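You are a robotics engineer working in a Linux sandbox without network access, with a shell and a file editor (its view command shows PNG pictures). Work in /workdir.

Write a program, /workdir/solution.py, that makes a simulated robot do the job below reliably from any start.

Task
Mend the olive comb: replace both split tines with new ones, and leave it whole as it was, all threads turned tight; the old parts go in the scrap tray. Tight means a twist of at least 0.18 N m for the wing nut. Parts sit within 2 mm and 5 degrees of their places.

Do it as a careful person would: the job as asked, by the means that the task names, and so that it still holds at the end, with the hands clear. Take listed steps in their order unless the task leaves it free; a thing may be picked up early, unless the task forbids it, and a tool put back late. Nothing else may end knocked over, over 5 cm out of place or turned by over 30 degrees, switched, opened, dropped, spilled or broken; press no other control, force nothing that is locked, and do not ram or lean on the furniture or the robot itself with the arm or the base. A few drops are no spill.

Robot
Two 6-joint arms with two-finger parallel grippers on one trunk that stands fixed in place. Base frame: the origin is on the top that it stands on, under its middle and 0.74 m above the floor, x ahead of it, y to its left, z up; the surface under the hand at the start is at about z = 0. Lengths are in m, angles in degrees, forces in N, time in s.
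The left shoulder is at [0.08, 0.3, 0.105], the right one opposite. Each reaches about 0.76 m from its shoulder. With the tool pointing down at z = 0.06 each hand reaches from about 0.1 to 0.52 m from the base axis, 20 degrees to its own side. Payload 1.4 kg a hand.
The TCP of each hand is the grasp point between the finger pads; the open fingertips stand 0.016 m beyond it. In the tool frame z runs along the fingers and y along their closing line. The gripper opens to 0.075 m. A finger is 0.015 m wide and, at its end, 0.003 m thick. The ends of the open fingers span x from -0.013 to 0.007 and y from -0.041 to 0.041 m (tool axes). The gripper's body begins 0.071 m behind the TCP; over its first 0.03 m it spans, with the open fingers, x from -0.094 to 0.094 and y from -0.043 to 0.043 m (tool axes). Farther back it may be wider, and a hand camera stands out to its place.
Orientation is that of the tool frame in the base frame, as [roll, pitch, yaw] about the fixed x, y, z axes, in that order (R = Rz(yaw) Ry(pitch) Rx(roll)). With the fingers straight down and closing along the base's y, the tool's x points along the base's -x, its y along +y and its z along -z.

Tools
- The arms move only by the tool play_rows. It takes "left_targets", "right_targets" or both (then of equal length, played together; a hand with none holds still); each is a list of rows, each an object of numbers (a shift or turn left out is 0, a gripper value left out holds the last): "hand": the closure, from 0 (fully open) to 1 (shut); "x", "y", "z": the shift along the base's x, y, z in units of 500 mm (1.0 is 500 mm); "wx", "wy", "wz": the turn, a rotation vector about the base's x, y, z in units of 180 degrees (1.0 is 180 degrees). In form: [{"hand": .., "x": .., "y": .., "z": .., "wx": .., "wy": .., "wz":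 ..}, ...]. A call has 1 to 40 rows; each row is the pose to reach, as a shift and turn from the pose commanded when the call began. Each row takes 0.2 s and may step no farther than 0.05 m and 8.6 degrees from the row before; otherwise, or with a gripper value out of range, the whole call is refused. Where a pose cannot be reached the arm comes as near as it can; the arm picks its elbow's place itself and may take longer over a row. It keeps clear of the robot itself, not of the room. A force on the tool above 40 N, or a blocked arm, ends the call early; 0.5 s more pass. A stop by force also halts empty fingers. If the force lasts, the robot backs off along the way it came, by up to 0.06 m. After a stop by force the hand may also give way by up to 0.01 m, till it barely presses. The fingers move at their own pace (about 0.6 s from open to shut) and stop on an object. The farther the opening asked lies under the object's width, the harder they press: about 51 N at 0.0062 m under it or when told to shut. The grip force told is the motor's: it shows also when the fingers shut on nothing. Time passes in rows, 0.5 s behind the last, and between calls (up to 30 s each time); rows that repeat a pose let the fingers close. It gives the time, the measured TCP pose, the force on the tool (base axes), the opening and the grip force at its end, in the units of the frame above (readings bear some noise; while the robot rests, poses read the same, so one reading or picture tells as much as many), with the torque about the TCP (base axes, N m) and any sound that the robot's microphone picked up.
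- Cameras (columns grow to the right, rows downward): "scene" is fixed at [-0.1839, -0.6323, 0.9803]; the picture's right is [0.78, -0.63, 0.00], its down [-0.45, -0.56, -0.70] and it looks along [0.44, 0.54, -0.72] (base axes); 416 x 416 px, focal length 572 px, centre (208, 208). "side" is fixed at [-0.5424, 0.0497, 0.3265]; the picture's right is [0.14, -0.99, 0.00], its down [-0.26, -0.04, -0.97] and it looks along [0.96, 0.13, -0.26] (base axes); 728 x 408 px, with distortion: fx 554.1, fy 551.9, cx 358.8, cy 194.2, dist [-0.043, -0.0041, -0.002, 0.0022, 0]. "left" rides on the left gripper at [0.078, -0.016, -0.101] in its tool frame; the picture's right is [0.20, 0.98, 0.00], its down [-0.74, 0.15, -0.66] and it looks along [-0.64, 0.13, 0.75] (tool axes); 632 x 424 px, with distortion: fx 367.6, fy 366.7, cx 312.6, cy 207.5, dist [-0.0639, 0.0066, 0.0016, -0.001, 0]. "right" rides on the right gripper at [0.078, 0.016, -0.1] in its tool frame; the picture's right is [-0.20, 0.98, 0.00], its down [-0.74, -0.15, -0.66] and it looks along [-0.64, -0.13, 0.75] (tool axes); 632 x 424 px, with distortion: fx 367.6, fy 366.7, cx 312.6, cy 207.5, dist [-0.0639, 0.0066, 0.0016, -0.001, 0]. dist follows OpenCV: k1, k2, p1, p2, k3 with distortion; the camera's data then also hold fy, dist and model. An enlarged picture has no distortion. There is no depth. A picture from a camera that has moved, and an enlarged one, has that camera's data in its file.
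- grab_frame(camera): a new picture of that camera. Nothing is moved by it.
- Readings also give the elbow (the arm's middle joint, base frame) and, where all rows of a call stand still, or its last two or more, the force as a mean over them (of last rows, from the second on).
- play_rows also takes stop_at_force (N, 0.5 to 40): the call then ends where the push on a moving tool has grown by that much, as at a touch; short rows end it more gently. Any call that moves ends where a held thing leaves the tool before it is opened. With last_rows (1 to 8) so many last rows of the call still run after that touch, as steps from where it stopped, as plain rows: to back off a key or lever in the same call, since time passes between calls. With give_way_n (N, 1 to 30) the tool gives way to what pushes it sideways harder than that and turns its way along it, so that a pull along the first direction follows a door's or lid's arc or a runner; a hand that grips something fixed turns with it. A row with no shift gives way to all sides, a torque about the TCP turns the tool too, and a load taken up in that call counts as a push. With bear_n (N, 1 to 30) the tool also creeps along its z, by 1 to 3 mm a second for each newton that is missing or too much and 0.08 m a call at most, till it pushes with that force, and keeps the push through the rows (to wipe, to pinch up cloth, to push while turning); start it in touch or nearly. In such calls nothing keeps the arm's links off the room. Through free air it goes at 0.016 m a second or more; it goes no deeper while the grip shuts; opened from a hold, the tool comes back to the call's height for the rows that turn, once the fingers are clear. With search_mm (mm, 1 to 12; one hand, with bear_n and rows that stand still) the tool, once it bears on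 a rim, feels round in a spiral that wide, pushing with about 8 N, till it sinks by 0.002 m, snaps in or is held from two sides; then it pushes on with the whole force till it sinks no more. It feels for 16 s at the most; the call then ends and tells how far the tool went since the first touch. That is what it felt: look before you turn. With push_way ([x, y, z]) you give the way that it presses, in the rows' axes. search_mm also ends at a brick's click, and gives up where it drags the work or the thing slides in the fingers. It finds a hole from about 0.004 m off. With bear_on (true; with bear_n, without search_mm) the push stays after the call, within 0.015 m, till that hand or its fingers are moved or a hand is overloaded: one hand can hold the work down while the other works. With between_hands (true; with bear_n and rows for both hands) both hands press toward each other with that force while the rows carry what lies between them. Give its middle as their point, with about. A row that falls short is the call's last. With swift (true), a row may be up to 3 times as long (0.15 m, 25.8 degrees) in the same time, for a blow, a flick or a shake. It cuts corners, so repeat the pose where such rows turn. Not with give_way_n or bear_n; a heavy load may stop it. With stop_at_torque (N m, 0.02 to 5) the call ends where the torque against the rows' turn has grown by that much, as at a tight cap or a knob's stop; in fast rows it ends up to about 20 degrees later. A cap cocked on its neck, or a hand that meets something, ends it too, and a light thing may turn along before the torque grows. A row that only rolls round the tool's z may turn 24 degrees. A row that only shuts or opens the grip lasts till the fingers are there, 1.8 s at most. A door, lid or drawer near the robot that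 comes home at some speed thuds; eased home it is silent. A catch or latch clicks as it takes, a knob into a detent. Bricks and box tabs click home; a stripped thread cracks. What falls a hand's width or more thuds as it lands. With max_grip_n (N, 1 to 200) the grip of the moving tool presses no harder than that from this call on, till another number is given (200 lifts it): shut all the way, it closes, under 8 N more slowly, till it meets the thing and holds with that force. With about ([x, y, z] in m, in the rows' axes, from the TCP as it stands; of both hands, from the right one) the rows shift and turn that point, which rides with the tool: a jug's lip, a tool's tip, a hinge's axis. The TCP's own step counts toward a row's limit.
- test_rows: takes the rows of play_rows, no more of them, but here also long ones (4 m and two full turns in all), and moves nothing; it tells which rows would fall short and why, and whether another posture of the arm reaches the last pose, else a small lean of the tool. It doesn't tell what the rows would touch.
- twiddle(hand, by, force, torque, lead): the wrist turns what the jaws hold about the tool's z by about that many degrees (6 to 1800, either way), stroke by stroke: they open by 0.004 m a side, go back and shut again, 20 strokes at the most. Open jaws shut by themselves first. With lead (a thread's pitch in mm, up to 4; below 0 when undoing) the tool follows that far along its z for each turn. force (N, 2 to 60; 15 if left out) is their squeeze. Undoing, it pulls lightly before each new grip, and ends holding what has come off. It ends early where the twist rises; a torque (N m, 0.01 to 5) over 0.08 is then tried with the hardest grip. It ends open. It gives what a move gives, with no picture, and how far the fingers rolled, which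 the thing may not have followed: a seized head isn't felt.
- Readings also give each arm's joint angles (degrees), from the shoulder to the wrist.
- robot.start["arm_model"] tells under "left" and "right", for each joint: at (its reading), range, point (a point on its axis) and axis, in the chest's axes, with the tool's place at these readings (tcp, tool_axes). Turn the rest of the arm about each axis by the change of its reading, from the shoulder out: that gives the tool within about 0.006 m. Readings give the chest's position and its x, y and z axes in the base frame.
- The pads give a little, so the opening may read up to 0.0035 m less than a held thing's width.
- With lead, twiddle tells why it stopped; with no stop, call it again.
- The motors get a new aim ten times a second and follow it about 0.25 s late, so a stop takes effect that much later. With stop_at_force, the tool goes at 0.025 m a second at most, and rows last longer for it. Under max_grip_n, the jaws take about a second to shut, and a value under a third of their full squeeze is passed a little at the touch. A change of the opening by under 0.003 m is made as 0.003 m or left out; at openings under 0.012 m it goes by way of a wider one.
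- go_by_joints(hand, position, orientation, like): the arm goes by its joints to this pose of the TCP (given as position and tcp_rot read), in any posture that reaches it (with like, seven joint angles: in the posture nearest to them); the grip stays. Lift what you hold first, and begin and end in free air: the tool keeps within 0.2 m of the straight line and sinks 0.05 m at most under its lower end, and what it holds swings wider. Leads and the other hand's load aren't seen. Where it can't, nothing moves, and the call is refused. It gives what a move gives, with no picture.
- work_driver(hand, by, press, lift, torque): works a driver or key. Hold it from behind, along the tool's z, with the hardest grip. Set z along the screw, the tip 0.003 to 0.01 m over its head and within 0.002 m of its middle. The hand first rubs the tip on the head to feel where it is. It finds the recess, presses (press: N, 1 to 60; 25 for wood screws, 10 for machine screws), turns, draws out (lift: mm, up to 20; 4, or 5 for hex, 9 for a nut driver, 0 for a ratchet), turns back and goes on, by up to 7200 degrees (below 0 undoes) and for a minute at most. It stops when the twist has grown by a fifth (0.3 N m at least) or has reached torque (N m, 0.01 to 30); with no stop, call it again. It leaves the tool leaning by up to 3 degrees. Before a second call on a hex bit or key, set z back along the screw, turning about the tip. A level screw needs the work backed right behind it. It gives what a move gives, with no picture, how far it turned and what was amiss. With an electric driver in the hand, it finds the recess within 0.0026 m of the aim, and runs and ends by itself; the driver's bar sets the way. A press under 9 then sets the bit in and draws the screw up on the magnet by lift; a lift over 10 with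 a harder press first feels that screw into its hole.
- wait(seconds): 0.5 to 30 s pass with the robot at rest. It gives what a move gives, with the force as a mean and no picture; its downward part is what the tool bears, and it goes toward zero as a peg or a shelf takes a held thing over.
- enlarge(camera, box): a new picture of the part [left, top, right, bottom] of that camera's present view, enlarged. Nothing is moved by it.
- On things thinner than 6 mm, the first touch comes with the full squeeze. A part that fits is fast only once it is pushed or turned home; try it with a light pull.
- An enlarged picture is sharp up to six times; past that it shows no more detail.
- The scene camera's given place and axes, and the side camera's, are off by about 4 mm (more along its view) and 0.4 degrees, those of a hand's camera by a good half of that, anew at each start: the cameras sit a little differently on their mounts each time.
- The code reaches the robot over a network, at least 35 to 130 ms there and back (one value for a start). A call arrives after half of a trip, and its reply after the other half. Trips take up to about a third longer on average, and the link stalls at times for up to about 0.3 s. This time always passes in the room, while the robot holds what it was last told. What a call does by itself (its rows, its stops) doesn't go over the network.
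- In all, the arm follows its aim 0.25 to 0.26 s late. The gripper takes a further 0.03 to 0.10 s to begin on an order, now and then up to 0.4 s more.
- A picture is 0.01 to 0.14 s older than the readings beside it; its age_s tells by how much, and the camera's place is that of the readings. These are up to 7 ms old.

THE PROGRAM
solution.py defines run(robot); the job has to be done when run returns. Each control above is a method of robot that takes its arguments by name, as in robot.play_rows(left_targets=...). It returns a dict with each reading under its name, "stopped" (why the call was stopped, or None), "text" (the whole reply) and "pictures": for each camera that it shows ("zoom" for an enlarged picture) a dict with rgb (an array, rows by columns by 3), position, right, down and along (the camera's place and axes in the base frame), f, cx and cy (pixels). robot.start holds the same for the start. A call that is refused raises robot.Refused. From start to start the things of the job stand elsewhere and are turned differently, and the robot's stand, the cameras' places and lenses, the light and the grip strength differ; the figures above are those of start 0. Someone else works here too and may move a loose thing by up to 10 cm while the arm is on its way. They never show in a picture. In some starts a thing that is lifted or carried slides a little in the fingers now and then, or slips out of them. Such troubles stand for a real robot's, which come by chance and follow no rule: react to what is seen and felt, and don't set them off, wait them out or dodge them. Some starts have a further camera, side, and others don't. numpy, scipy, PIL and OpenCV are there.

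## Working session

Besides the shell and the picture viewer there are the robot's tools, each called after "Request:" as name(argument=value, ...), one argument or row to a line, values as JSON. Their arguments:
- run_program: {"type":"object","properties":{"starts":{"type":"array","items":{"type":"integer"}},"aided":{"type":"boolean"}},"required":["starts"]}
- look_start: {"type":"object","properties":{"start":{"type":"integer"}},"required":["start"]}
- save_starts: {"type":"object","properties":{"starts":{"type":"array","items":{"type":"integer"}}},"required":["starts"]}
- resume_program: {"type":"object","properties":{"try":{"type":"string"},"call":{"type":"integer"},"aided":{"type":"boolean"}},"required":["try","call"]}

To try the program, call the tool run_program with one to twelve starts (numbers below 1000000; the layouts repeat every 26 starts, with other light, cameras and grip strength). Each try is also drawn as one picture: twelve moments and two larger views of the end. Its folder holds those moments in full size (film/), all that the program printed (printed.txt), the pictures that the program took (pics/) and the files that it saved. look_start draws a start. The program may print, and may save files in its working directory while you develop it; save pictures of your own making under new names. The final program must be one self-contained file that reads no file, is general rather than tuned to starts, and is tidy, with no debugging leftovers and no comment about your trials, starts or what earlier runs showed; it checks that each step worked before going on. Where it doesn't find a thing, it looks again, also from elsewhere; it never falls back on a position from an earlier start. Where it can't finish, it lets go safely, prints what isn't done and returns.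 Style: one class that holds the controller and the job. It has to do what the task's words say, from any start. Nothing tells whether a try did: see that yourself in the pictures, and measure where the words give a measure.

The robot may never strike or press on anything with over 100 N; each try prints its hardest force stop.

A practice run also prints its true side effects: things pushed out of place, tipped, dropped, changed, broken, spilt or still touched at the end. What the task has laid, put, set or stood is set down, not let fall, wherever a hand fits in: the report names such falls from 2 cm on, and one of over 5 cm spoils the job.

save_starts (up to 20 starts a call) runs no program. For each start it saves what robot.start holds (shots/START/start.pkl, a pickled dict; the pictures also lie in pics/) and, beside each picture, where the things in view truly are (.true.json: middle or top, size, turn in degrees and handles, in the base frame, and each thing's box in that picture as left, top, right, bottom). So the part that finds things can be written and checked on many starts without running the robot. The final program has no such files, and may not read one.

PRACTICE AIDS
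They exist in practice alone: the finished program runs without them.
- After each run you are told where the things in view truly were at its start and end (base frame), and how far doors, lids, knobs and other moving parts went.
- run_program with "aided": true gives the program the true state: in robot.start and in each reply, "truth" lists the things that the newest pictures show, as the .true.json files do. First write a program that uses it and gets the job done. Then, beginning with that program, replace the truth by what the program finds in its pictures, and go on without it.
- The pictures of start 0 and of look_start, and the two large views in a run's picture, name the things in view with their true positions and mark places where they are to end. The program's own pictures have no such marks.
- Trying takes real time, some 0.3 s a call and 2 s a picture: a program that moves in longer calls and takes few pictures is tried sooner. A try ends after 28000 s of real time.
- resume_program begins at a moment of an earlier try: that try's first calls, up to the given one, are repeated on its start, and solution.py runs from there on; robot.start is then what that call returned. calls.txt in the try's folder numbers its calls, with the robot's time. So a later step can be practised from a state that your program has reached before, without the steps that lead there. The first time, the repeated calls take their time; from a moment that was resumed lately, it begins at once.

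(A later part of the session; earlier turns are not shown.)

```bash
cd /workdir && sed -n 420,660p src/f_job.py
```

```text
            if self.comes_off(plan.hand, name, end):
                return self.slide(plan.hand, move(z=NUT_LIFT - 7) @ end)
            self.follow(plan.hand, self.way_back(name, end, -180), NUT_OPENING)
        raise RuntimeError(f"the {name} does not come off")

    def start_thread(self, name, x):
        """Set a nut on its stud and turn it until the thread holds it."""
        plan = self.prepare_strokes(name, x)
        hand = self.pick(name, "comb", lambda: None, [plan.hand], [plan.grip])
        for _ in range(4):
            place = move(x, 0, THREAD_END) @ spin("z", plan.middle + 90 - yaw_of(self.pose("comb")))
            self.approach(hand, "comb", place, NUT_LIFT - 8)
            trim = self.hover(hand, move(z=5) @ place, 1.0)
            start = self.tool_for(hand, self.pose("comb") @ place)
            if self.sinks(hand, start[2, 3] - 3, trim) > 6:
                raise RuntimeError(f"the {name} does not go onto its stud")
            self.things[name].parent, self.things[name].place = "comb", place
            end = self.turn(hand, name, start, -184)
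            if not self.comes_off(hand, name, end):
                return self.follow(hand, self.way_back(name, end, 180), NUT_OPENING)
            self.slide(hand, move(z=NUT_LIFT - 7) @ end)
        raise RuntimeError(f"the {name} does not take its thread")

    def do_up(self, name, tight):
        """Turn a nut down until it is tight, or else until it is just short of the bar."""
        plan = None
        for _ in range(20):
            if not plan or not self.still_fits(name, plan):
                plan = self.prepare_strokes(name, self.things[name].place[0, 3])
            start, angle = self.grip_nut(name, plan, -1)
            free = (NUT_SEAT + 0.3 - self.things[name].place[2, 3]) * 360 / PITCH
            if free < angle - 60 * tight:
                self.turn(plan.hand, name, start, angle, 180)
            elif not tight:
                return self.turn(plan.hand, name, start, min(free, -1), 0)
            elif self.tighten(plan.hand, name, start, angle):
                return None
        raise RuntimeError(f"the {name} does not get tight")

    # ---- sliding the comb

    def slides_freely(self, goal):
        way, filling = line(self.level("comb"), goal, 25, 12), self.shape("comb").spheres[::7]
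        return self.gaps(apply(way, filling[:, :3]), filling[:, 3], self.family("comb")).min() > 8

    def plan_slide(self, goal):
        """The hand and the grip on the comb's head with which it can be slid to goal, if any."""
        way = line(self.level("comb"), goal, 25, 12)
        x, yaw, tilt = grid([-110, 110], [0, 180], [0, 15, 30])
        grips, best = move(x) @ spin("z", yaw) @ grip_pose(16, tilt), Record(cost=np.inf)
        for hand in SIDES:
            joints = self.posture(hand, np.vstack([way, move(z=[55]) @ goal])[:, None] @ grips)
            costs = np.where(self.room(hand, joints).min(0) > 2, 0 if self.arms[hand].calibrated else 5, np.inf)
            for index in np.flatnonzero(np.isfinite(costs)):
                if self.clearance(hand, joints[:, index], 62, self.family("comb")).min() < 4:
                    costs[index] = np.inf
            index, cost = self.choose(hand, self.level("comb") @ grips, costs, 55, 62)
            if cost < best.cost:
                best = Record(cost=cost, hand=hand, grip=grips[index])
        return best if np.isfinite(best.cost) else None

    def slide_comb(self, goal):
        plan = self.slides_freely(goal) and self.plan_slide(goal)
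        if not plan:
            raise RuntimeError("no way to slide the comb")
        hand = plan.hand
        self.take_up(hand)
        self.slide(hand, self.approach(hand, "comb", plan.grip, 55, 62))
        self.grip(hand, 0)
        if not 44 < self.opening(hand) < 51:
            raise RuntimeError("the fingers did not close rightly on the comb")
        way = line(self.level("comb"), goal, 8, 3) @ inv(self.level("comb")) @ self.pose("comb")
        self.follow(hand, move(z=1) @ way @ plan.grip)
        self.things["comb"].place = way[-1]
        self.grip(hand, 62)
        self.slide(hand, move(z=55) @ self.pose(hand))
        self.see(hand, "comb")

    def arrange(self, planner):
        """What planner(margin) gives, after sliding the comb as little as it takes to get a plan."""
        comb, here, plan = self.things["comb"], self.level("comb"), planner(0)
        if plan or any(self.children(hand) for hand in SIDES):
            return plan
        shifts = self.rng.normal(0, [1, 1, 0.4], (300, 3))
        shifts *= (np.geomspace(15, 180, 300) / norm(shifts * [1, 1, 2.5], axis=1))[:, None]
        before, table = comb.place, self.table_outline()
        for x, y, yaw in shifts:
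            goal = move(x, y) @ here @ spin("z", yaw)
            ends = apply(goal, [(-80, 0, 0), (80, 0, 0)])[:, :2]
            if (table.find_simplex(ends) >= 0).all() and self.slides_freely(goal):
                comb.place = goal
                plan, comb.place = planner(1.5), before
                if plan and self.plan_slide(goal):
                    self.note("slide comb by", np.round([x, y, yaw]))  # DEV
                    self.slide_comb(goal)
                    return planner(0)
        return None

    def comb_is_handy(self, least):
        """Whether the nuts can be turned with this much room and the bar can be lifted."""
        if not all(self.plan_strokes(name, x, least) for name, x in zip(NUTS, STUD_PLACES)):
            return False
        handling = HANDLING["bar"]
        takes = (self.level("bar") @ handling.turns[:, None] @ handling.grips).reshape(-1, 4, 4)
        return any(self.choose(hand, takes, np.zeros(len(takes)), 90, handling.opening,
                               skip=["bar", *NUTS])[1] < 8 for hand in SIDES)

    # ---- the job

    def survey(self):
        self.find("leaflet", "comb", "block", "tray")
        self.home = self.level("comb")
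        plans = [self.plan_strokes(name, x) for name, x in zip(NUTS, STUD_PLACES)]
        hands = [plan.hand for plan in plans if plan] + ["left" if self.home[1, 3] > 0 else "right"]
        self.take_up(hands[0])
        self.inspect(hands[0], "leaflet")
        self.leaflet_doubt = 8
        worst = sorted(self.orange, key=lambda name: np.mean(self.orange[name]))
        self.note("orange", [(name, len(v), round(float(np.mean(v)), 2)) for name, v in self.orange.items()])  # DEV
        self.split = {name: self.things[name].place[0, 3] for name in worst[:2]}
        for name in self.split:
            self.things[name].kind = "split"

    def set_comb_to_hand(self):
        self.arrange(lambda margin: self.comb_is_handy(0.5 + margin))

    def lay_aside(self, name):
        if self.things[name].kind == "nut" and self.things[name].parent == "comb":
            self.undo(name)
        hand = self.pick(name, None, lambda: self.table_spots(name))
        self.lay_down(hand, None, self.table_spots(name))

    def scrap(self, name):
        thing, spots = self.things[name], self.tray_spots()
        if thing.parent is None:
            x, y, _ = apply(inv(self.level("tray")) @ self.pose(name), [0, 0, TINE_LENGTH / 2])
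            if abs(x) < 60 and abs(y) < 75:
                return self.attach(name, "tray", self.pose(name))
        self.lay_down(self.pick(name, "tray", lambda: spots), "tray", spots)

    def fit(self, name, x, z, lower):
        """Take a part to its place in the comb, and put it in with lower(hand, place)."""
        if self.things[name].parent != "comb":
            hand = self.pick(name, "comb", lambda: self.comb_spots(name, x, z))
            place = self.bring(hand, "comb", self.comb_spots(name, x, z))
            if not lower(hand, place):
                raise RuntimeError(f"the {name} does not go into its place")
            self.release(hand, "comb", place)
            if not self.sits(hand, name):
                self.lose(name)

    def fit_nut(self, name, x, tight):
        nut = self.things[name]
        if nut.parent == "comb" and nut.place[2, 3] > THREAD_END - 0.3:
            self.undo(name)
        if nut.parent != "comb":
            self.start_thread(name, x)
        self.do_up(name, tight)

    def return_comb(self):
        if not is_near(self.home @ move(58), self.level("comb") @ move(58), 35, 20):
            self.slide_comb(self.home)

    def steps(self):
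        """The job as its steps in order: what each is called, and the call that does it."""
        yield "find the parts", self.survey
        yield "set the comb within reach", self.set_comb_to_hand
        for name in (*NUTS, "bar"):
            yield f"take off the {name}", self.lay_aside, name
        for name in self.split:
            yield f"scrap split {name}", self.scrap, name
        for name, x in zip(SPARES, self.split.values()):
            yield f"fit the {name}", self.fit, name, x, TINE_SEAT, self.plug_in
        yield "fit the bar", self.fit, "bar", 0, BAR_SEAT, self.slip_on
        # The bar rests on the tines' collars and would tip under one tight nut.
        yield f"run down the {NUTS[0]}", self.fit_nut, NUTS[0], STUD_PLACES[0], False
        for name, x in zip(NUTS[::-1], STUD_PLACES[::-1]):
            yield f"tighten the {name}", self.fit_nut, name, x, True
        yield "put the comb back in its place", self.return_comb

    def recover(self, again):
        """Get the hands free after a mishap, and find what has gone astray."""
        working = [hand for hand in SIDES if not self.arms[hand].parked]
        for hand in working:
            for name in self.children(hand):
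                if not self.grips(hand, name) and not self.see_held(hand):
                    self.lost[name] = self.pose(name)
                    self.things[name].parent, self.things[name].place = None, None
            if not self.children(hand):
                self.grip(hand, min(self.opening(hand) + 10, WIDEST))
            self.rise(hand)
            for name in self.children(hand) if again else ():
                self.lay_down(hand, None, self.table_spots(name))
        for name in list(self.lost):
            if self.things[name].kind in HANDLING:
                self.seek((working or list(SIDES))[0], name)
            else:
                self.find(name)
            del self.lost[name]

    def finish(self, hand):
        self.lost.clear()
        for name in self.children(hand):
            self.lay_down(hand, None, self.table_spots(name))
        self.park(hand)

    def insist(self, step, *arguments):
        """Do a step, setting things right and trying again when it goes wrong."""
        for attempt in range(9):
            try:
                if attempt:
                    self.recover(again=attempt % 3 == 0)
                step(*arguments)
                return True
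            except (RuntimeError, self.robot.Refused) as trouble:
                print(f"Trouble: {trouble}")
                self.trouble()  # DEV
        return False

    def mend(self):
        for title, *call in self.steps():
            if self.checkpoint(title):  # DEV
                continue  # DEV
            if not self.insist(*call):
                print(f"Not done: {title}, and all that follows.")
                break
        else:
            print("The comb is mended.")
        for hand in SIDES:
            self.insist(self.finish, hand)


def run(robot):
    CombMender(robot).mend()
```

```bash
cd /workdir && cat src/b_shapes.py && cat build.py && cat devtail.py
```

```text
# ------------------------------------------------------------------------------------ shapes

TABLE, WOOD, GREEN, ORANGE, WHITE, BRASS, STEEL, HOLE, BROWN, FINGER, HIDDEN = range(11)
# Each material's log(red / green) and log(blue / green), less those of the table.
TINTS = np.array([(0, 0), (0.17, -0.36), (-0.75, -0.35), (0.62, -1.2), (-0.05, -0.02),
                  (0.15, -0.85), (-0.1, 0.12), (0, 0), (0.32, -0.2), (-0.03, 0.08), (0, 0)])

TINE_PLACES = (-60, -36, -12, 12, 36, 60)  # along the comb, from the middle of its head
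STUD_PLACES = (-105, 105)
SPARE_PLACES = (-25, 25)
TINE_SEAT, BAR_SEAT, NUT_SEAT, STUD_TOP = 12, 30, 41.7, 51  # heights over the table
THREAD_END = 49.5  # the height at which a nut leaves its thread
SPARE_SEAT, TRAY_FLOOR = 8, 4
PEG, TINE_LENGTH, PITCH = 14, 92, 1.25
LYING = move(z=6.3) @ spin("y", 94.5) @ move(z=-46)  # a tine on the table
FAR = 30  # gaps wider than this are not told apart


def loft(lower, upper, material):
    """The convex solid between two like polygons, as face planes and edges."""
    lower, upper = np.asarray(lower, float), np.asarray(upper, float)
    n = len(lower)
    i, j = np.arange(n), (np.arange(n) + 1) % n
    corners = np.vstack([lower, upper])
    middle = corners.mean(0)
    caps = [np.cross(end[n // 3] - end[0], end[-(n // 3)] - end[0]) for end in (lower, upper)]
    normals = np.vstack([np.cross(upper[j] - lower, upper - lower[j]), *caps])
    on_face = np.vstack([(lower + upper + lower[j] + upper[j]) / 4, lower[0], upper[0]])
    normals *= (np.sign(((on_face - middle) * normals).sum(1)) / norm(normals, axis=1))[:, None]
    return Record(normals=normals, levels=(normals * on_face).sum(1), material=material,
                  starts=np.vstack([corners, lower]), ends=np.vstack([lower[j], upper[j], upper]),
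                  faces=(np.r_[i, i, i], np.r_[i * 0 + n, i * 0 + n + 1, (i - 1) % n]),
                  middle=middle, radius=norm(corners - middle, axis=1).max())


def rectangle(x0, x1, y0, y1, z):
    return np.array([(x0, y0, z), (x1, y0, z), (x1, y1, z), (x0, y1, z)], float)


def cuboid(half_x, half_y, z0, z1, material):
    return loft(*(rectangle(-half_x, half_x, -half_y, half_y, z) for z in (z0, z1)), material)


def lathe(profile, material, pose=EYE):
    """Solids of revolution about a pose's z, from pairs of radius and height."""
    angles = np.arange(32) * np.pi / 16
    rings = [apply(pose, np.c_[1.003 * r * np.cos(angles), 1.003 * r * np.sin(angles),
                               np.full(32, z)]) for r, z in profile]
    return [loft(rings[k], rings[k + 1], material) for k in range(len(rings) - 1)
            if profile[k + 1][1] > profile[k][1]]


def holes(radius, top, places):
    return [lathe([(radius, top - 1), (radius, top + 0.02)], HOLE, move(x))[0] for x in places]


def finger_solids(opening):
    solids = []
    for side in (-1, 1):
        cuts = [rectangle(back, front, side * (opening / 2 + inner), side * (opening / 2 + outer), z)
                for z, back, front, inner, outer in FINGER_SECTIONS]
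        solids += [loft(a, b, FINGER) for a, b in zip(cuts, cuts[1:])]
    return solids


def hand_cover(opening):
    """Solids a little larger than what a hand's camera sees of its own gripper."""
    solids = [loft(*(rectangle(-100, 14, -65, 65, z) for z in (-100, -60)), HIDDEN)]
    for side in (-1, 1):
        inner, pad = side * (opening / 2 - 1), side * opening / 2
        solids.append(loft(rectangle(-8, 8, inner, pad + 4.5 * side, 17),
                           rectangle(-85, 9, inner, pad + 26 * side, -62), HIDDEN))
    return solids


def border(half_x, half_y):
    along = np.linspace(-0.9, 0.9, 7)
    sides = [np.c_[along * half_x, np.full(7, half_y)], np.c_[np.full(7, half_x), along * half_y]]
    return np.vstack(sides + [-side for side in sides])


def probes(inside, outside, material, weight, pose):
    """Rows of a point, a material and how much it counts for or against a thing to see it there."""
    return np.vstack([np.c_[apply(pose, np.c_[points, np.zeros(len(points))]),
                            np.full((len(points), 2), (material, share * weight / len(points)))]
                      for points, share in ((inside, 1), (outside, -1))])


def patch(half_x, half_y, around, material, weight, pose):
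    inside = np.stack(grid(np.linspace(-0.9, 0.9, 7), np.linspace(-0.8, 0.8, 4)), -1)
    return probes(inside * [half_x, half_y], border(half_x + around, half_y + around),
                  material, weight, pose)


def box_spheres(boxes):
    """Spheres that fill rounded boxes."""
    spheres = []
    for box in boxes:
        axes = [np.linspace(mid - half, mid + half, int(np.ceil(half / 5)) + 1)
                for mid, half in zip(box[:3], box[3:6])]
        spheres.append(np.stack(grid(*axes, [box[6]]), -1))
    return np.vstack(spheres)


def make_shapes():
    """For each kind of thing: solids to see it by, boxes to keep clear of, probes to find it by.

    A box is a row of its middle, its half sizes and a radius that swells and rounds it.
    """
    along = move(z=13.3) @ spin("y", 90)
    body = [cuboid(122, 24, 0, 26, WOOD), *holes(4.3, 26, TINE_PLACES),
            *lathe([(12.3, 122), (12.3, 135)], BRASS, along),
            *lathe([(10.5, 135), (10.5, 147), (12, 175), (12, 230), (8, 238)], WOOD, along)]
    for x in STUD_PLACES:
        body += lathe([(4, 26), (4, 50), (3.3, STUD_TOP)], STEEL, move(x))
    bar = [cuboid(119.9, 16.9, 0.1, 11.7, GREEN), *holes(6.8, 11.7, TINE_PLACES),
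           *holes(4.6, 11.7, STUD_PLACES)]
    tine = [(3, 0), (4, 2), (4, PEG), (8.5, PEG), (8.5, 18), (6, 18), (6, 46.6), (2.83, 89.4),
            (1.55, TINE_LENGTH)]
    tine_boxes = [(0, 0, 27, 0, 0, 21, 6), (0, 0, 16, 6.5, 6.5, 0, 2), (0, 0, 56, 0, 0, 10, 5.2),
                  (0, 0, 73, 0, 0, 8, 4), (0, 0, 85, 0, 0, 4, 3)]
    wing = np.array([(6, 0), (19.5, 13.2), (19.7, 17), (19, 21.2), (12.7, 21.9), (6, 9.9)])
    nut = lathe([(8.7, 0), (7.5, 12.1)], BRASS) + holes(4.25, 12.1, [0])
    nut += [loft(*(np.c_[side * wing[:, 0], np.full(6, y), wing[:, 1]] for y in (-2.4, 2.4)), BRASS)
            for side in (-1, 1)]
    rim = [(0, side * 78, 14, 64, 1, 13, 1) for side in (-1, 1)]
    rim += [(side * 63, 0, 14, 1, 79, 13, 1) for side in (-1, 1)]
    board = loft(rectangle(-210, 210, -97, -94, 1), rectangle(-210, 210, 52, 55, 264), WHITE)
    steps = [(0, -86 + 0.567 * z, z, 200, 0, 0, 12) for z in range(8, 265, 12)]
    upright = move(z=52) @ spin("y", 90)
    table = {
        "body": (body, [(0, 0, 13, 122, 24, 13, 0), (174, 0, 13, 52, 0, 0, 12.5)]
                 + [(x, 0, 36, 0, 0, 11, 4) for x in STUD_PLACES],
                 np.vstack([patch(122, 24, 16, WOOD, 0.6, move(z=18)),
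                            patch(50, 8, 16, WOOD, 1, move(187, 0, 15))])),
        "bar": (bar, [(0, 0, 6, 120, 17, 6, 0)], patch(120, 17, 12, GREEN, 2, move(z=11))),
        "tine": (lathe(tine, ORANGE), tine_boxes, patch(34, 2, 11, ORANGE, 0.4, upright)),
        "split": (lathe(tine, WHITE), tine_boxes, patch(34, 2, 11, WHITE, 0.2, upright)),
        "nut": (nut, [(0, 0, 6, 3, 3, 0.5, 5.5), (0, 0, 15, 17.5, 0, 4.5, 2.4)],
                patch(15, 3, 13, BRASS, 0.2, move(z=12))),
        "block": ([cuboid(50, 22, 0, 22, BROWN), *holes(4.3, 22, SPARE_PLACES)],
                  [(0, 0, 11, 50, 22, 11, 0)], patch(50, 22, 16, BROWN, 0.6, move(z=18))),
        "tray": ([cuboid(64.5, 79.5, 27, 28, STEEL)], rim + [(0, 0, 2, 64, 79, 2, 0)],
                 probes(border(63, 78), np.vstack([border(30, 45), border(92, 107)]),
                        STEEL, 1, move(z=27))),
        "leaflet": ([board], steps + [(0, 30, 50, 210, 67, 50, 0), (0, 78, 130, 210, 19, 130, 0)],
                    patch(210, 151, 18, WHITE, 1, move(0, -22, 132) @ spin("x", 60.5))),
    }
    return {kind: Record(solids=solids, boxes=np.array(boxes, float), probes=points,
                         spheres=None if kind == "leaflet" else box_spheres(boxes))
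            for kind, (solids, boxes, points) in table.items()}


SHAPES = make_shapes()
POLE = np.vstack([beads((0, 0, 5), (0, 0, 45), 64, 2), beads((0, 0, 90), (-380, 0, 900), 42, 22)])
FIXTURES = np.array([(0, 0, 20, 0, 0, 25, 60), (-20, 0, 140, 20, 0, 60, 32),
                     (-120, 0, 380, 70, 0, 180, 32),
                     (60, 300, 0, 40, 104, 4, 0), (60, -300, 0, 40, 104, 4, 0)], float)
LOAD_SPACE = np.array([(0, 0, 55, 125, 20, 55, 0)])  # holds all that the comb or the block carries
OWN_BOXES = [np.array([(8, 0, -50, 8, 0, 50, 46)]), np.array([(0, 0, 132, 0, 0, 132, 36)])]


def near_boxes(spheres, boxes):
    """Which spheres come within FAR of the space that the boxes span."""
    extent = boxes[:, 3:6] + boxes[:, 6:]
    low, high = (boxes[:, :3] - extent).min(0), (boxes[:, :3] + extent).max(0)
    near = np.ones(len(spheres), bool)
    for axis in range(3):
        near &= (np.abs(spheres[:, axis] - (low + high)[axis] / 2) - spheres[:, 3]
                 < (high - low)[axis] / 2 + FAR)
    return near


def moved(pose, spheres):
    """Spheres taken through a pose; columns after the third are kept."""
    return np.c_[apply(pose, spheres[:, :3]), spheres[:, 3:]]


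def lower_gaps(least, spheres, boxes):
    """Lower each set's least gap to that from the boxes; a sphere's fifth column names its set."""
    spheres = spheres[near_boxes(spheres, boxes)]
    beyond = [np.abs(spheres[:, axis, None] - boxes[:, axis]) - boxes[:, 3 + axis] for axis in range(3)]
    outside = np.sqrt(sum(np.maximum(part, 0) ** 2 for part in beyond))
    gaps = outside + np.minimum(np.maximum.reduce(beyond), 0) - boxes[:, 6]
    np.minimum.at(least, spheres[:, 4].astype(int), gaps.min(1) - spheres[:, 3])


def own_gaps(hand, joints):
    """For each posture, the hand's least distance from the base and the upper part of its arm."""
    frames, least = link_frames(BASES[hand], joints), np.full(len(joints), float(FAR))
    body = hand_spheres(hand, 20)
    body = body[body[:, 3] > 2]
    for frame, boxes in zip(frames, OWN_BOXES):
        lower_gaps(least, numbered(apply(inv(frame) @ frames[-1], body[:, :3]), body[:, 3]), boxes)
    return least


def numbered(points, radii):
    """Sets of spheres as rows of middle, radius and the number of the set."""
    count, each = points.shape[:2]
    return np.c_[points.reshape(-1, 3), np.tile(radii, count), np.repeat(np.arange(count), each)]


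"""build.py [final] [stop=TITLE] [troubles=N] [resume=RUN:CALL] [extra=file]"""
import sys,re,base64,zlib,glob
o=dict((a.split('=',1)+[1])[:2] for a in sys.argv[1:])
parts=[open(f).read().strip('\n') for f in sorted(glob.glob('/workdir/src/?_*.py'))]
src=''
for p in parts: src+=('' if not src else '\n\n' if p.startswith(' ') else '\n\n\n')+p
src+='\n'
if 'final' in o:
    src=''.join(l for l in src.splitlines(True) if '# DEV' not in l)
else:
    saved=''
    if 'resume' in o:
        r,c=o['resume'].split(':'); d,=glob.glob(f'/workdir/runs/{r}*'); saved=base64.b64encode(zlib.compress(open(f'{d}/k/cp{int(c):04d}.pkl','rb').read())).decode(); print('resume',d.split('/')[-1],c)
    src+=f"\nSAVED={saved!r}\nSTOP={o.get('stop','')!r}\nTROUBLES={o.get('troubles',0)}\n"+open('/workdir/devtail.py').read()
    if 'extra' in o: src+=open(o['extra']).read()
compile(src,'solution.py','exec'); open('/workdir/solution.py','w').write(src); print(len(src.splitlines()),'lines')

import pickle, os, time, base64, zlib, traceback
class Counted:
    def __init__(s, robot, n):
        s.robot, s.n, s.start, s.Refused, s.t, s.last, s.log = robot, n, robot.start, robot.Refused, robot.start["time_s"], None, []
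    def __getattr__(s, k):
        def call(**a):
            s.n += 1
            r = s.last = getattr(s.robot, k)(**a); s.t = r.get("time_s", s.t)
            s.log.append((s.n, k, a, {q: v for q, v in r.items() if q != "pictures"}))
            if r.get("stopped") or any(w in r.get("text", "") for w in ("leant", "sound", "thud", "out of reach", "left the")):
                s.dev.note("TEXT", r.get("stopped"), r["text"][:200].replace("\n", " | "))
            return r
        return call
class Dev(CombMender):
    KEEP = ("things", "arms", "lenses", "whites", "orange", "split", "lost", "home", "leaflet_doubt", "room", "rng")
    def __init__(s, robot):
        s.logf = open("log.txt", "w"); os.makedirs("k", exist_ok=True); s.view = None; s.skip = None; s.cpu = time.process_time()
        np.set_printoptions(precision=2, suppress=True, linewidth=200)
        saved = pickle.loads(zlib.decompress(base64.b64decode(SAVED))) if SAVED else None
        robot = Counted(robot, saved["n"] if saved else 0); robot.dev = s
        if saved:
            now = robot.start; robot.start = dict(now, pictures=saved["lenses"])
        CombMender.__init__(s, robot)
        if saved:
            for k, t in saved["things"].items():
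                t.__dict__.update(dict(s.things[k].__dict__, **t.__dict__))
                if t.kind in ("tine", "split"): t.rest = LYING
            saved["lost"] = dict.fromkeys(saved["lost"]) if isinstance(saved["lost"], set) else saved["lost"]; saved["troubles"] = 0
            s.skip = saved.pop("title"); saved.pop("n"); s.__dict__.update(saved)
    def note(s, *a):
        print("%d %.0f" % (s.robot.n, s.robot.t), *a, file=s.logf, flush=True)
    def tamper(s,hand,seat,trim): return seat
    def flush(s):
        v = s.view
        if v is not None:
            im = np.clip(v.image[..., ::-1], 0, 255).astype(np.uint8)
            for P, w in getattr(v, "marks", [])[-2:]:
                for p, t in zip(P * 16, w):
                    cv2.circle(im, (int(p[0]), int(p[1])), 14, (255, 255, 0) if t > .4 else (255, 0, 255), -1, cv2.LINE_AA, 4)
            cv2.imwrite("k/%04d.jpg" % v.n, im)
    def keep(s, view):
        s.flush(); s.view = view; view.n = s.robot.n
        pic = s.robot.last["pictures"]["zoom"]
        pickle.dump(dict(things=s.things, arms=s.arms, state={k: v for k, v in s.state.items() if k != "pictures"}, camera=view.camera, white=view.white, truth=s.robot.last.get("truth"),
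                         pic=dict(pic, rgb=cv2.imencode(".jpg", pic["rgb"], [1, 97, cv2.IMWRITE_JPEG_SAMPLING_FACTOR, cv2.IMWRITE_JPEG_SAMPLING_FACTOR_444])[1])), open("k/%04d.pkl" % view.n, "wb"))
    def checkpoint(s, title):
        if s.skip:
            if s.skip != title:
                return True
            s.skip = None
        s.note("=====", title, "cpu %.0f" % (time.process_time() - s.cpu))
        d = {k: v for k, v in s.__dict__.items() if k not in ("robot", "state", "logf", "view", "skip", "cpu")}
        d["lenses"] = {k: dict(v, rgb=v["rgb"] * 0) for k, v in s.lenses.items()}
        pickle.dump(dict(d, title=title, n=s.robot.n), open("k/cp%04d.pkl" % s.robot.n, "wb"))
        if STOP and title.startswith(STOP):
            raise KeyboardInterrupt
    def trouble(s):
        s.note("TROUBLE", traceback.format_exc().strip().split("\n")[-1], [l.split()[-1] for l in traceback.format_exc().split("\n") if ", in " in l])
        s.troubles = getattr(s, "troubles", 0) + 1
        if s.troubles > TROUBLES:
            raise KeyboardInterrupt
def run(robot):
    m = Dev(robot)
    try:
        m.mend()
    except KeyboardInterrupt:
        print("stopped for study")
    except Exception:
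        m.note(traceback.format_exc()); print(traceback.format_exc()[-300:])
    m.note("===== end"); m.flush(); pickle.dump(m.robot.log, open("calls.pkl", "wb"))
```

```bash
cd /workdir && cat mock.py && cat mockall.sh && cat ed.py && cat x3.py && cat lg.sh
```

```text
from nu import *
import traceback
class Fake:
    class Refused(Exception): pass
    def __init__(s,st):
        s.start=pickle.load(open(f'/workdir/shots/{st}/start.pkl','rb')); s.st=dict(s.start); s.t=0; s.cmd={}; s.worst=(99,)
    def set(s,h,T):
        s.cmd[h]=T; s.st=dict(s.st); s.st[h+'_position']=T[:3,3]/1000; s.st[h+'_tcp_rot']=Rotation.from_matrix(T[:3,:3]).as_euler('xyz',True); s.st.update(stopped=None,text='',time_s=s.t)
    def go_by_joints(s,hand,position,orientation,like): s.t+=1; s.set(hand,s.m.reading(hand)); return s.st
    def play_rows(s,swift=False,**k):
        (key,rows),=k.items(); h=key.split('_')[0]; C=s.cmd[h]; P=[C]
        for r in rows:
            T=from_vector([0,0,0,r['wx']*180,r['wy']*180,r['wz']*180])@C; T[:3,3]=C[:3,3]+500*np.array([r['x'],r['y'],r['z']]); d=difference(P[-1],T); P.append(T)
            if norm(d[:3])>(150 if swift else 50) or norm(d[3:])>(25.8 if swift else 8.6): raise Exception('step too long %s'%d)
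            if 'hand' in r: s.st[h+'_gripper_width']=(1-r['hand'])*.075 or s.shut
        q=joints_for(h,np.array(P[1:])); room=joint_room(q).min()
        if room<-1.2: print('   LIMIT',s.m.title,room.round(1),q[joint_room(q).argmin()])
        s.t+=.2*len(rows)+.6; s.set(h,P[-1]); return s.st
class M(CombMender):
    def note(s,*a):
        if a[0]=="back off": s.out.append("back%d"%a[1])
        if a[0]=='put' and 'tine' in a[1]: s.out.append('('+a[2][5:]+')')
        if a[0]=='relay': s.out.append('relay')
        if a[0] in('slide comb by',): s.out.append('slide%s'%a[1])
        if a[0]=='strokes': s.out.append('%s%d:%s'%(a[2][0],a[3],a[5][6:]))
        if a[0]=='pick': s.out.append('%s/%s'%(a[2][0],a[3].split()[3]))
        if V: print('  ',*a)
    def checkpoint(s,t): s.title=t
    def keep(s,v): pass
    def find(s,*n):
        for k,T in truth(s.n).items(): s.things[k].place=T
    def calibrate(s,h):
        av=[]
        for i in range(5): s.travel(h,s.viewpoint(h,s.landmarks('comb'),75,av),75); av.append(s.joints(h))
        s.arms[h].calibrated=True; s.orange={'tine 2':[0],'tine 5':[0],'tine 1':[1]}
    def see(s,h,n): return 1
    def see_held(s,h): pass
    def nut_on_stud(s,v,n): return 1
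    def grips(s,h,n): s.robot.shut=np.mean(HANDLING[s.things[n].kind].widths)/1000+.001; s.grip(h,0); return 1
    def slide_comb(s,g): s.robot.shut=.047; CombMender.slide_comb(s,g)
    def comes_off(s,h,n,p):
        if s.things[n].place[2,3]>49.5: s.attach(n,h,s.pose(n)); s.slide(h,move(z=11)@p); return True
    def tighten(s,h,n,st,a):
        s.turn(h,n,st,a,180); return s.things[n].place[2,3]<41.7
    def plug_in(s,h,place): s.slide(h,s.tool_for(h,s.pose('comb')@place)); return 1
    slip_on=plug_in
    def sits(s,h,n): return 1
    def hover(s,h,p,t): s.slide(h,s.tool_for(h,s.pose('comb')@p)); return 0
    def route(s,h,g,o):
        try: return CombMender.route(s,h,g,o)
        except RuntimeError:
            e=np.array([s.joints(h),g]); print('   ROUTE',s.title,e,s.clearance(h,e,o),s.clearance(h,e,o,(),False),tool_pose(h,e)[:,:3,3],o); pickle.dump((s.things,s.arms,s.state,h,g,o),open('/tmp/route.pkl','wb')); raise
    def choose(s,h,P,c,*a,**k):
        r=CombMender.choose(s,h,P,c,*a,**k)
        if r[0] is None and V and sys._getframe(1).f_code.co_name=='bring':
            q=joints_for(h,P); ok=joint_room(q)>1.5; print('   bring',len(P),ok.sum(),np.sort(s.clearance(h,q[ok],a[1],(),False))[-5:] if ok.any() else '')
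        return r
    def park(s,h,*a):
        CombMender.park(s,h,*a)
        if V or len(s.out)<1: s.out.append('P%s%s'%(h[0],s.pose(h)[:2,3].round().astype(int)))
    def trouble(s):
        s.nr+=1
        if V: print(traceback.format_exc()[-0:].count('line'))
        if s.nr>3: print(s.n,*s.out,'FAILED',s.title); sys.exit()
V='v' in sys.argv
for n in ([int(a) for a in sys.argv[1:] if a!='v'] or range(26)):
    r=Fake(n); m=r.m=M(r); m.n=n; m.out=[]; m.nr=0; t0=time.time(); m.mend()
    print(n,*m.out,'sim %.0f cpu %.0f'%(r.t,time.time()-t0),flush=True)
cd /workdir; for s in ${@:-$(seq 0 25)}; do echo $s; done | xargs -P2 -I{} sh -c 'OMP_NUM_THREADS=1 timeout 250 python3 mock.py {} > /tmp/mock_{}.txt 2>&1 || echo "{} timeout/crash" >> /tmp/mock_{}.txt'
for s in ${@:-$(seq 0 25)}; do grep -v "^The comb" /tmp/mock_$s.txt | uniq | tail -4| cut -c1-200; done
def rep(f,old,new,n=1):
    p='/workdir/src/'+f+'.py'; s=open(p).read()
    assert s.count(old)>=1,('missing',f,old[:60])
    assert n!=1 or s.count(old)==1,('many',f,old[:60])
    open(p,'w').write(s.replace(old,new))
def fn(f,name,new):
    """replace a def (up to the next def / section / end at the same indent)"""
    import re
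    p='/workdir/src/'+f+'.py'; s=open(p).read()
    m=re.search(r'^( *)def '+name+r'\(',s,re.M); assert m,('missing',f,name)
    ind=m.group(1); e=re.compile(r'\n+(?=^ {0,%d}[^ \n)])'%len(ind),re.M).search(s,m.end())
    end=e.start() if e else len(s.rstrip('\n'))
    a=m.start()
    if not new.strip(): s=s[:a].rstrip('\n')+s[end:]
    else: s=s[:a]+new.strip('\n')+s[end:]
    open(p,'w').write(s)

def truth_(s, name):
    t = s.robot.last["truth"]; t = t["things"] if isinstance(t, dict) else t
    c = [x for x in t if x["name"] == "olive comb"][0]; p = s.pose(name)[:2, 3] / 1000
    n = min([x for x in t if x["name"] == "wing nut"], key=lambda x: norm(x["centre"][:2] - p))
    return wrap(n["yaw"] - c["yaw"]), c["yaw"]
OPT = dict(up=0, skew=0)
def stroke_start_(s, name, plan, way):
    start, angle = CombMender.stroke_start(s, name, plan, way)
    k = OPT["skew"] * way
    return move(z=OPT["up"]) @ s.screw(name, k) @ start, angle - k
Dev.stroke_start = stroke_start_
def probe(s, name, way, total, step, press, up=3, skew=15):
    plan = s.prepare_strokes(name, s.things[name].place[0, 3]); hand = plan.hand
    OPT.update(up=up, skew=skew)
    start, angle = s.grip_nut(name, plan, way)
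    OPT.update(up=0, skew=0)
    s.play(hand, joints_for(hand, np.array([start] * 3)), press=press * eased(2))
    n0, c0 = truth_(s, name); z0 = s.pose(hand)[2, 3]; out = []; turned = 0; stop = False
    while abs(turned) < min(total, abs(angle) + 10):
        turned += way * step
        s.play(hand, joints_for(hand, s.screw(name, np.array([turned])) @ start), press=press)
        n, c = truth_(s, name)
        out.append("%d:%d,%d,%.2f,%.1f" % (abs(turned), way * wrap(n - n0), way * wrap(c - c0), -way * s.state[hand + "_ft_torque"][2], s.pose(hand)[2, 3] - z0))
        if abs(wrap(c - c0)) > 3: stop = True; break
    view = s.look(hand, apply(s.pose(hand), [0, 0, 10]), 45); k = s.robot.n
    f = s.match(s.look_at(hand, "comb"), "comb", s.level("comb"), spread((4, 4, 5), (1.5, 1.5, 3)), True)
    tip = apply(inv(f.pose) @ s.pose(hand), [(-3.4, 0, 15.3), (6.7, 0, 15.3)])[:, 2].min()
    s.note("PROBE", name, way, "from", n0, "pic", k, "tip z %.1f" % tip, "w %.1f" % s.opening(hand), *out)
    end = s.screw(name, turned - way * 3) @ start
    s.play(hand, joints_for(hand, np.array([end] * 3)), press=np.linspace(press, 0, 3))
    s.attach(name, "comb", s.screw(name, wrap(n - n0)) @ s.pose(name))
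    s.play(hand, joints_for(hand, s.way_back(name, end, 0)), NUT_OPENING)
    return stop
def loosen(s, name):
    plan = s.prepare_strokes(name, s.things[name].place[0, 3])
    for _ in range(2):
        start, angle = s.grip_nut(name, plan, 1); s.turn(plan.hand, name, start, angle, 0)
def until(s, name, up, skew):
    for _ in range(6):
        if probe(s, name, -1, 200, 5, 22, up, skew): return
def steps_(s):
    yield "find the parts", s.survey
    yield "set the comb within reach", s.set_comb_to_hand
    a, b = NUTS
    yield "p1", probe, s, a, -1, 60, 2, 25
    yield "p2", probe, s, a, 1, 40, 2, 25
    yield "p3", probe, s, b, 1, 40, 2, 25
    yield "l1", loosen, s, b
    yield "l2", loosen, s, a
    yield "t1", until, s, a, 3, 15
    yield "t2", until, s, b, 3, 15
    yield "t3", until, s, a, 3, 15
    yield "t4", until, s, b, 3, 15
    yield "t5", until, s, a, -1, 0
    yield "t6", until, s, b, 3, 15
    yield "p4", probe, s, b, 1, 40, 2, 25
    yield "p5", probe, s, a, 1, 40, 2, 25
Dev.steps = steps_
# lg.sh RUN [extra regex]
cd /workdir/runs; for d in $1*; do echo "--- $d"; grep -E "=====|TROUBLE|TEXT|Error|slide comb|relay${2:+|$2}" $d/log.txt | cut -c1-${3:-140}; done
```

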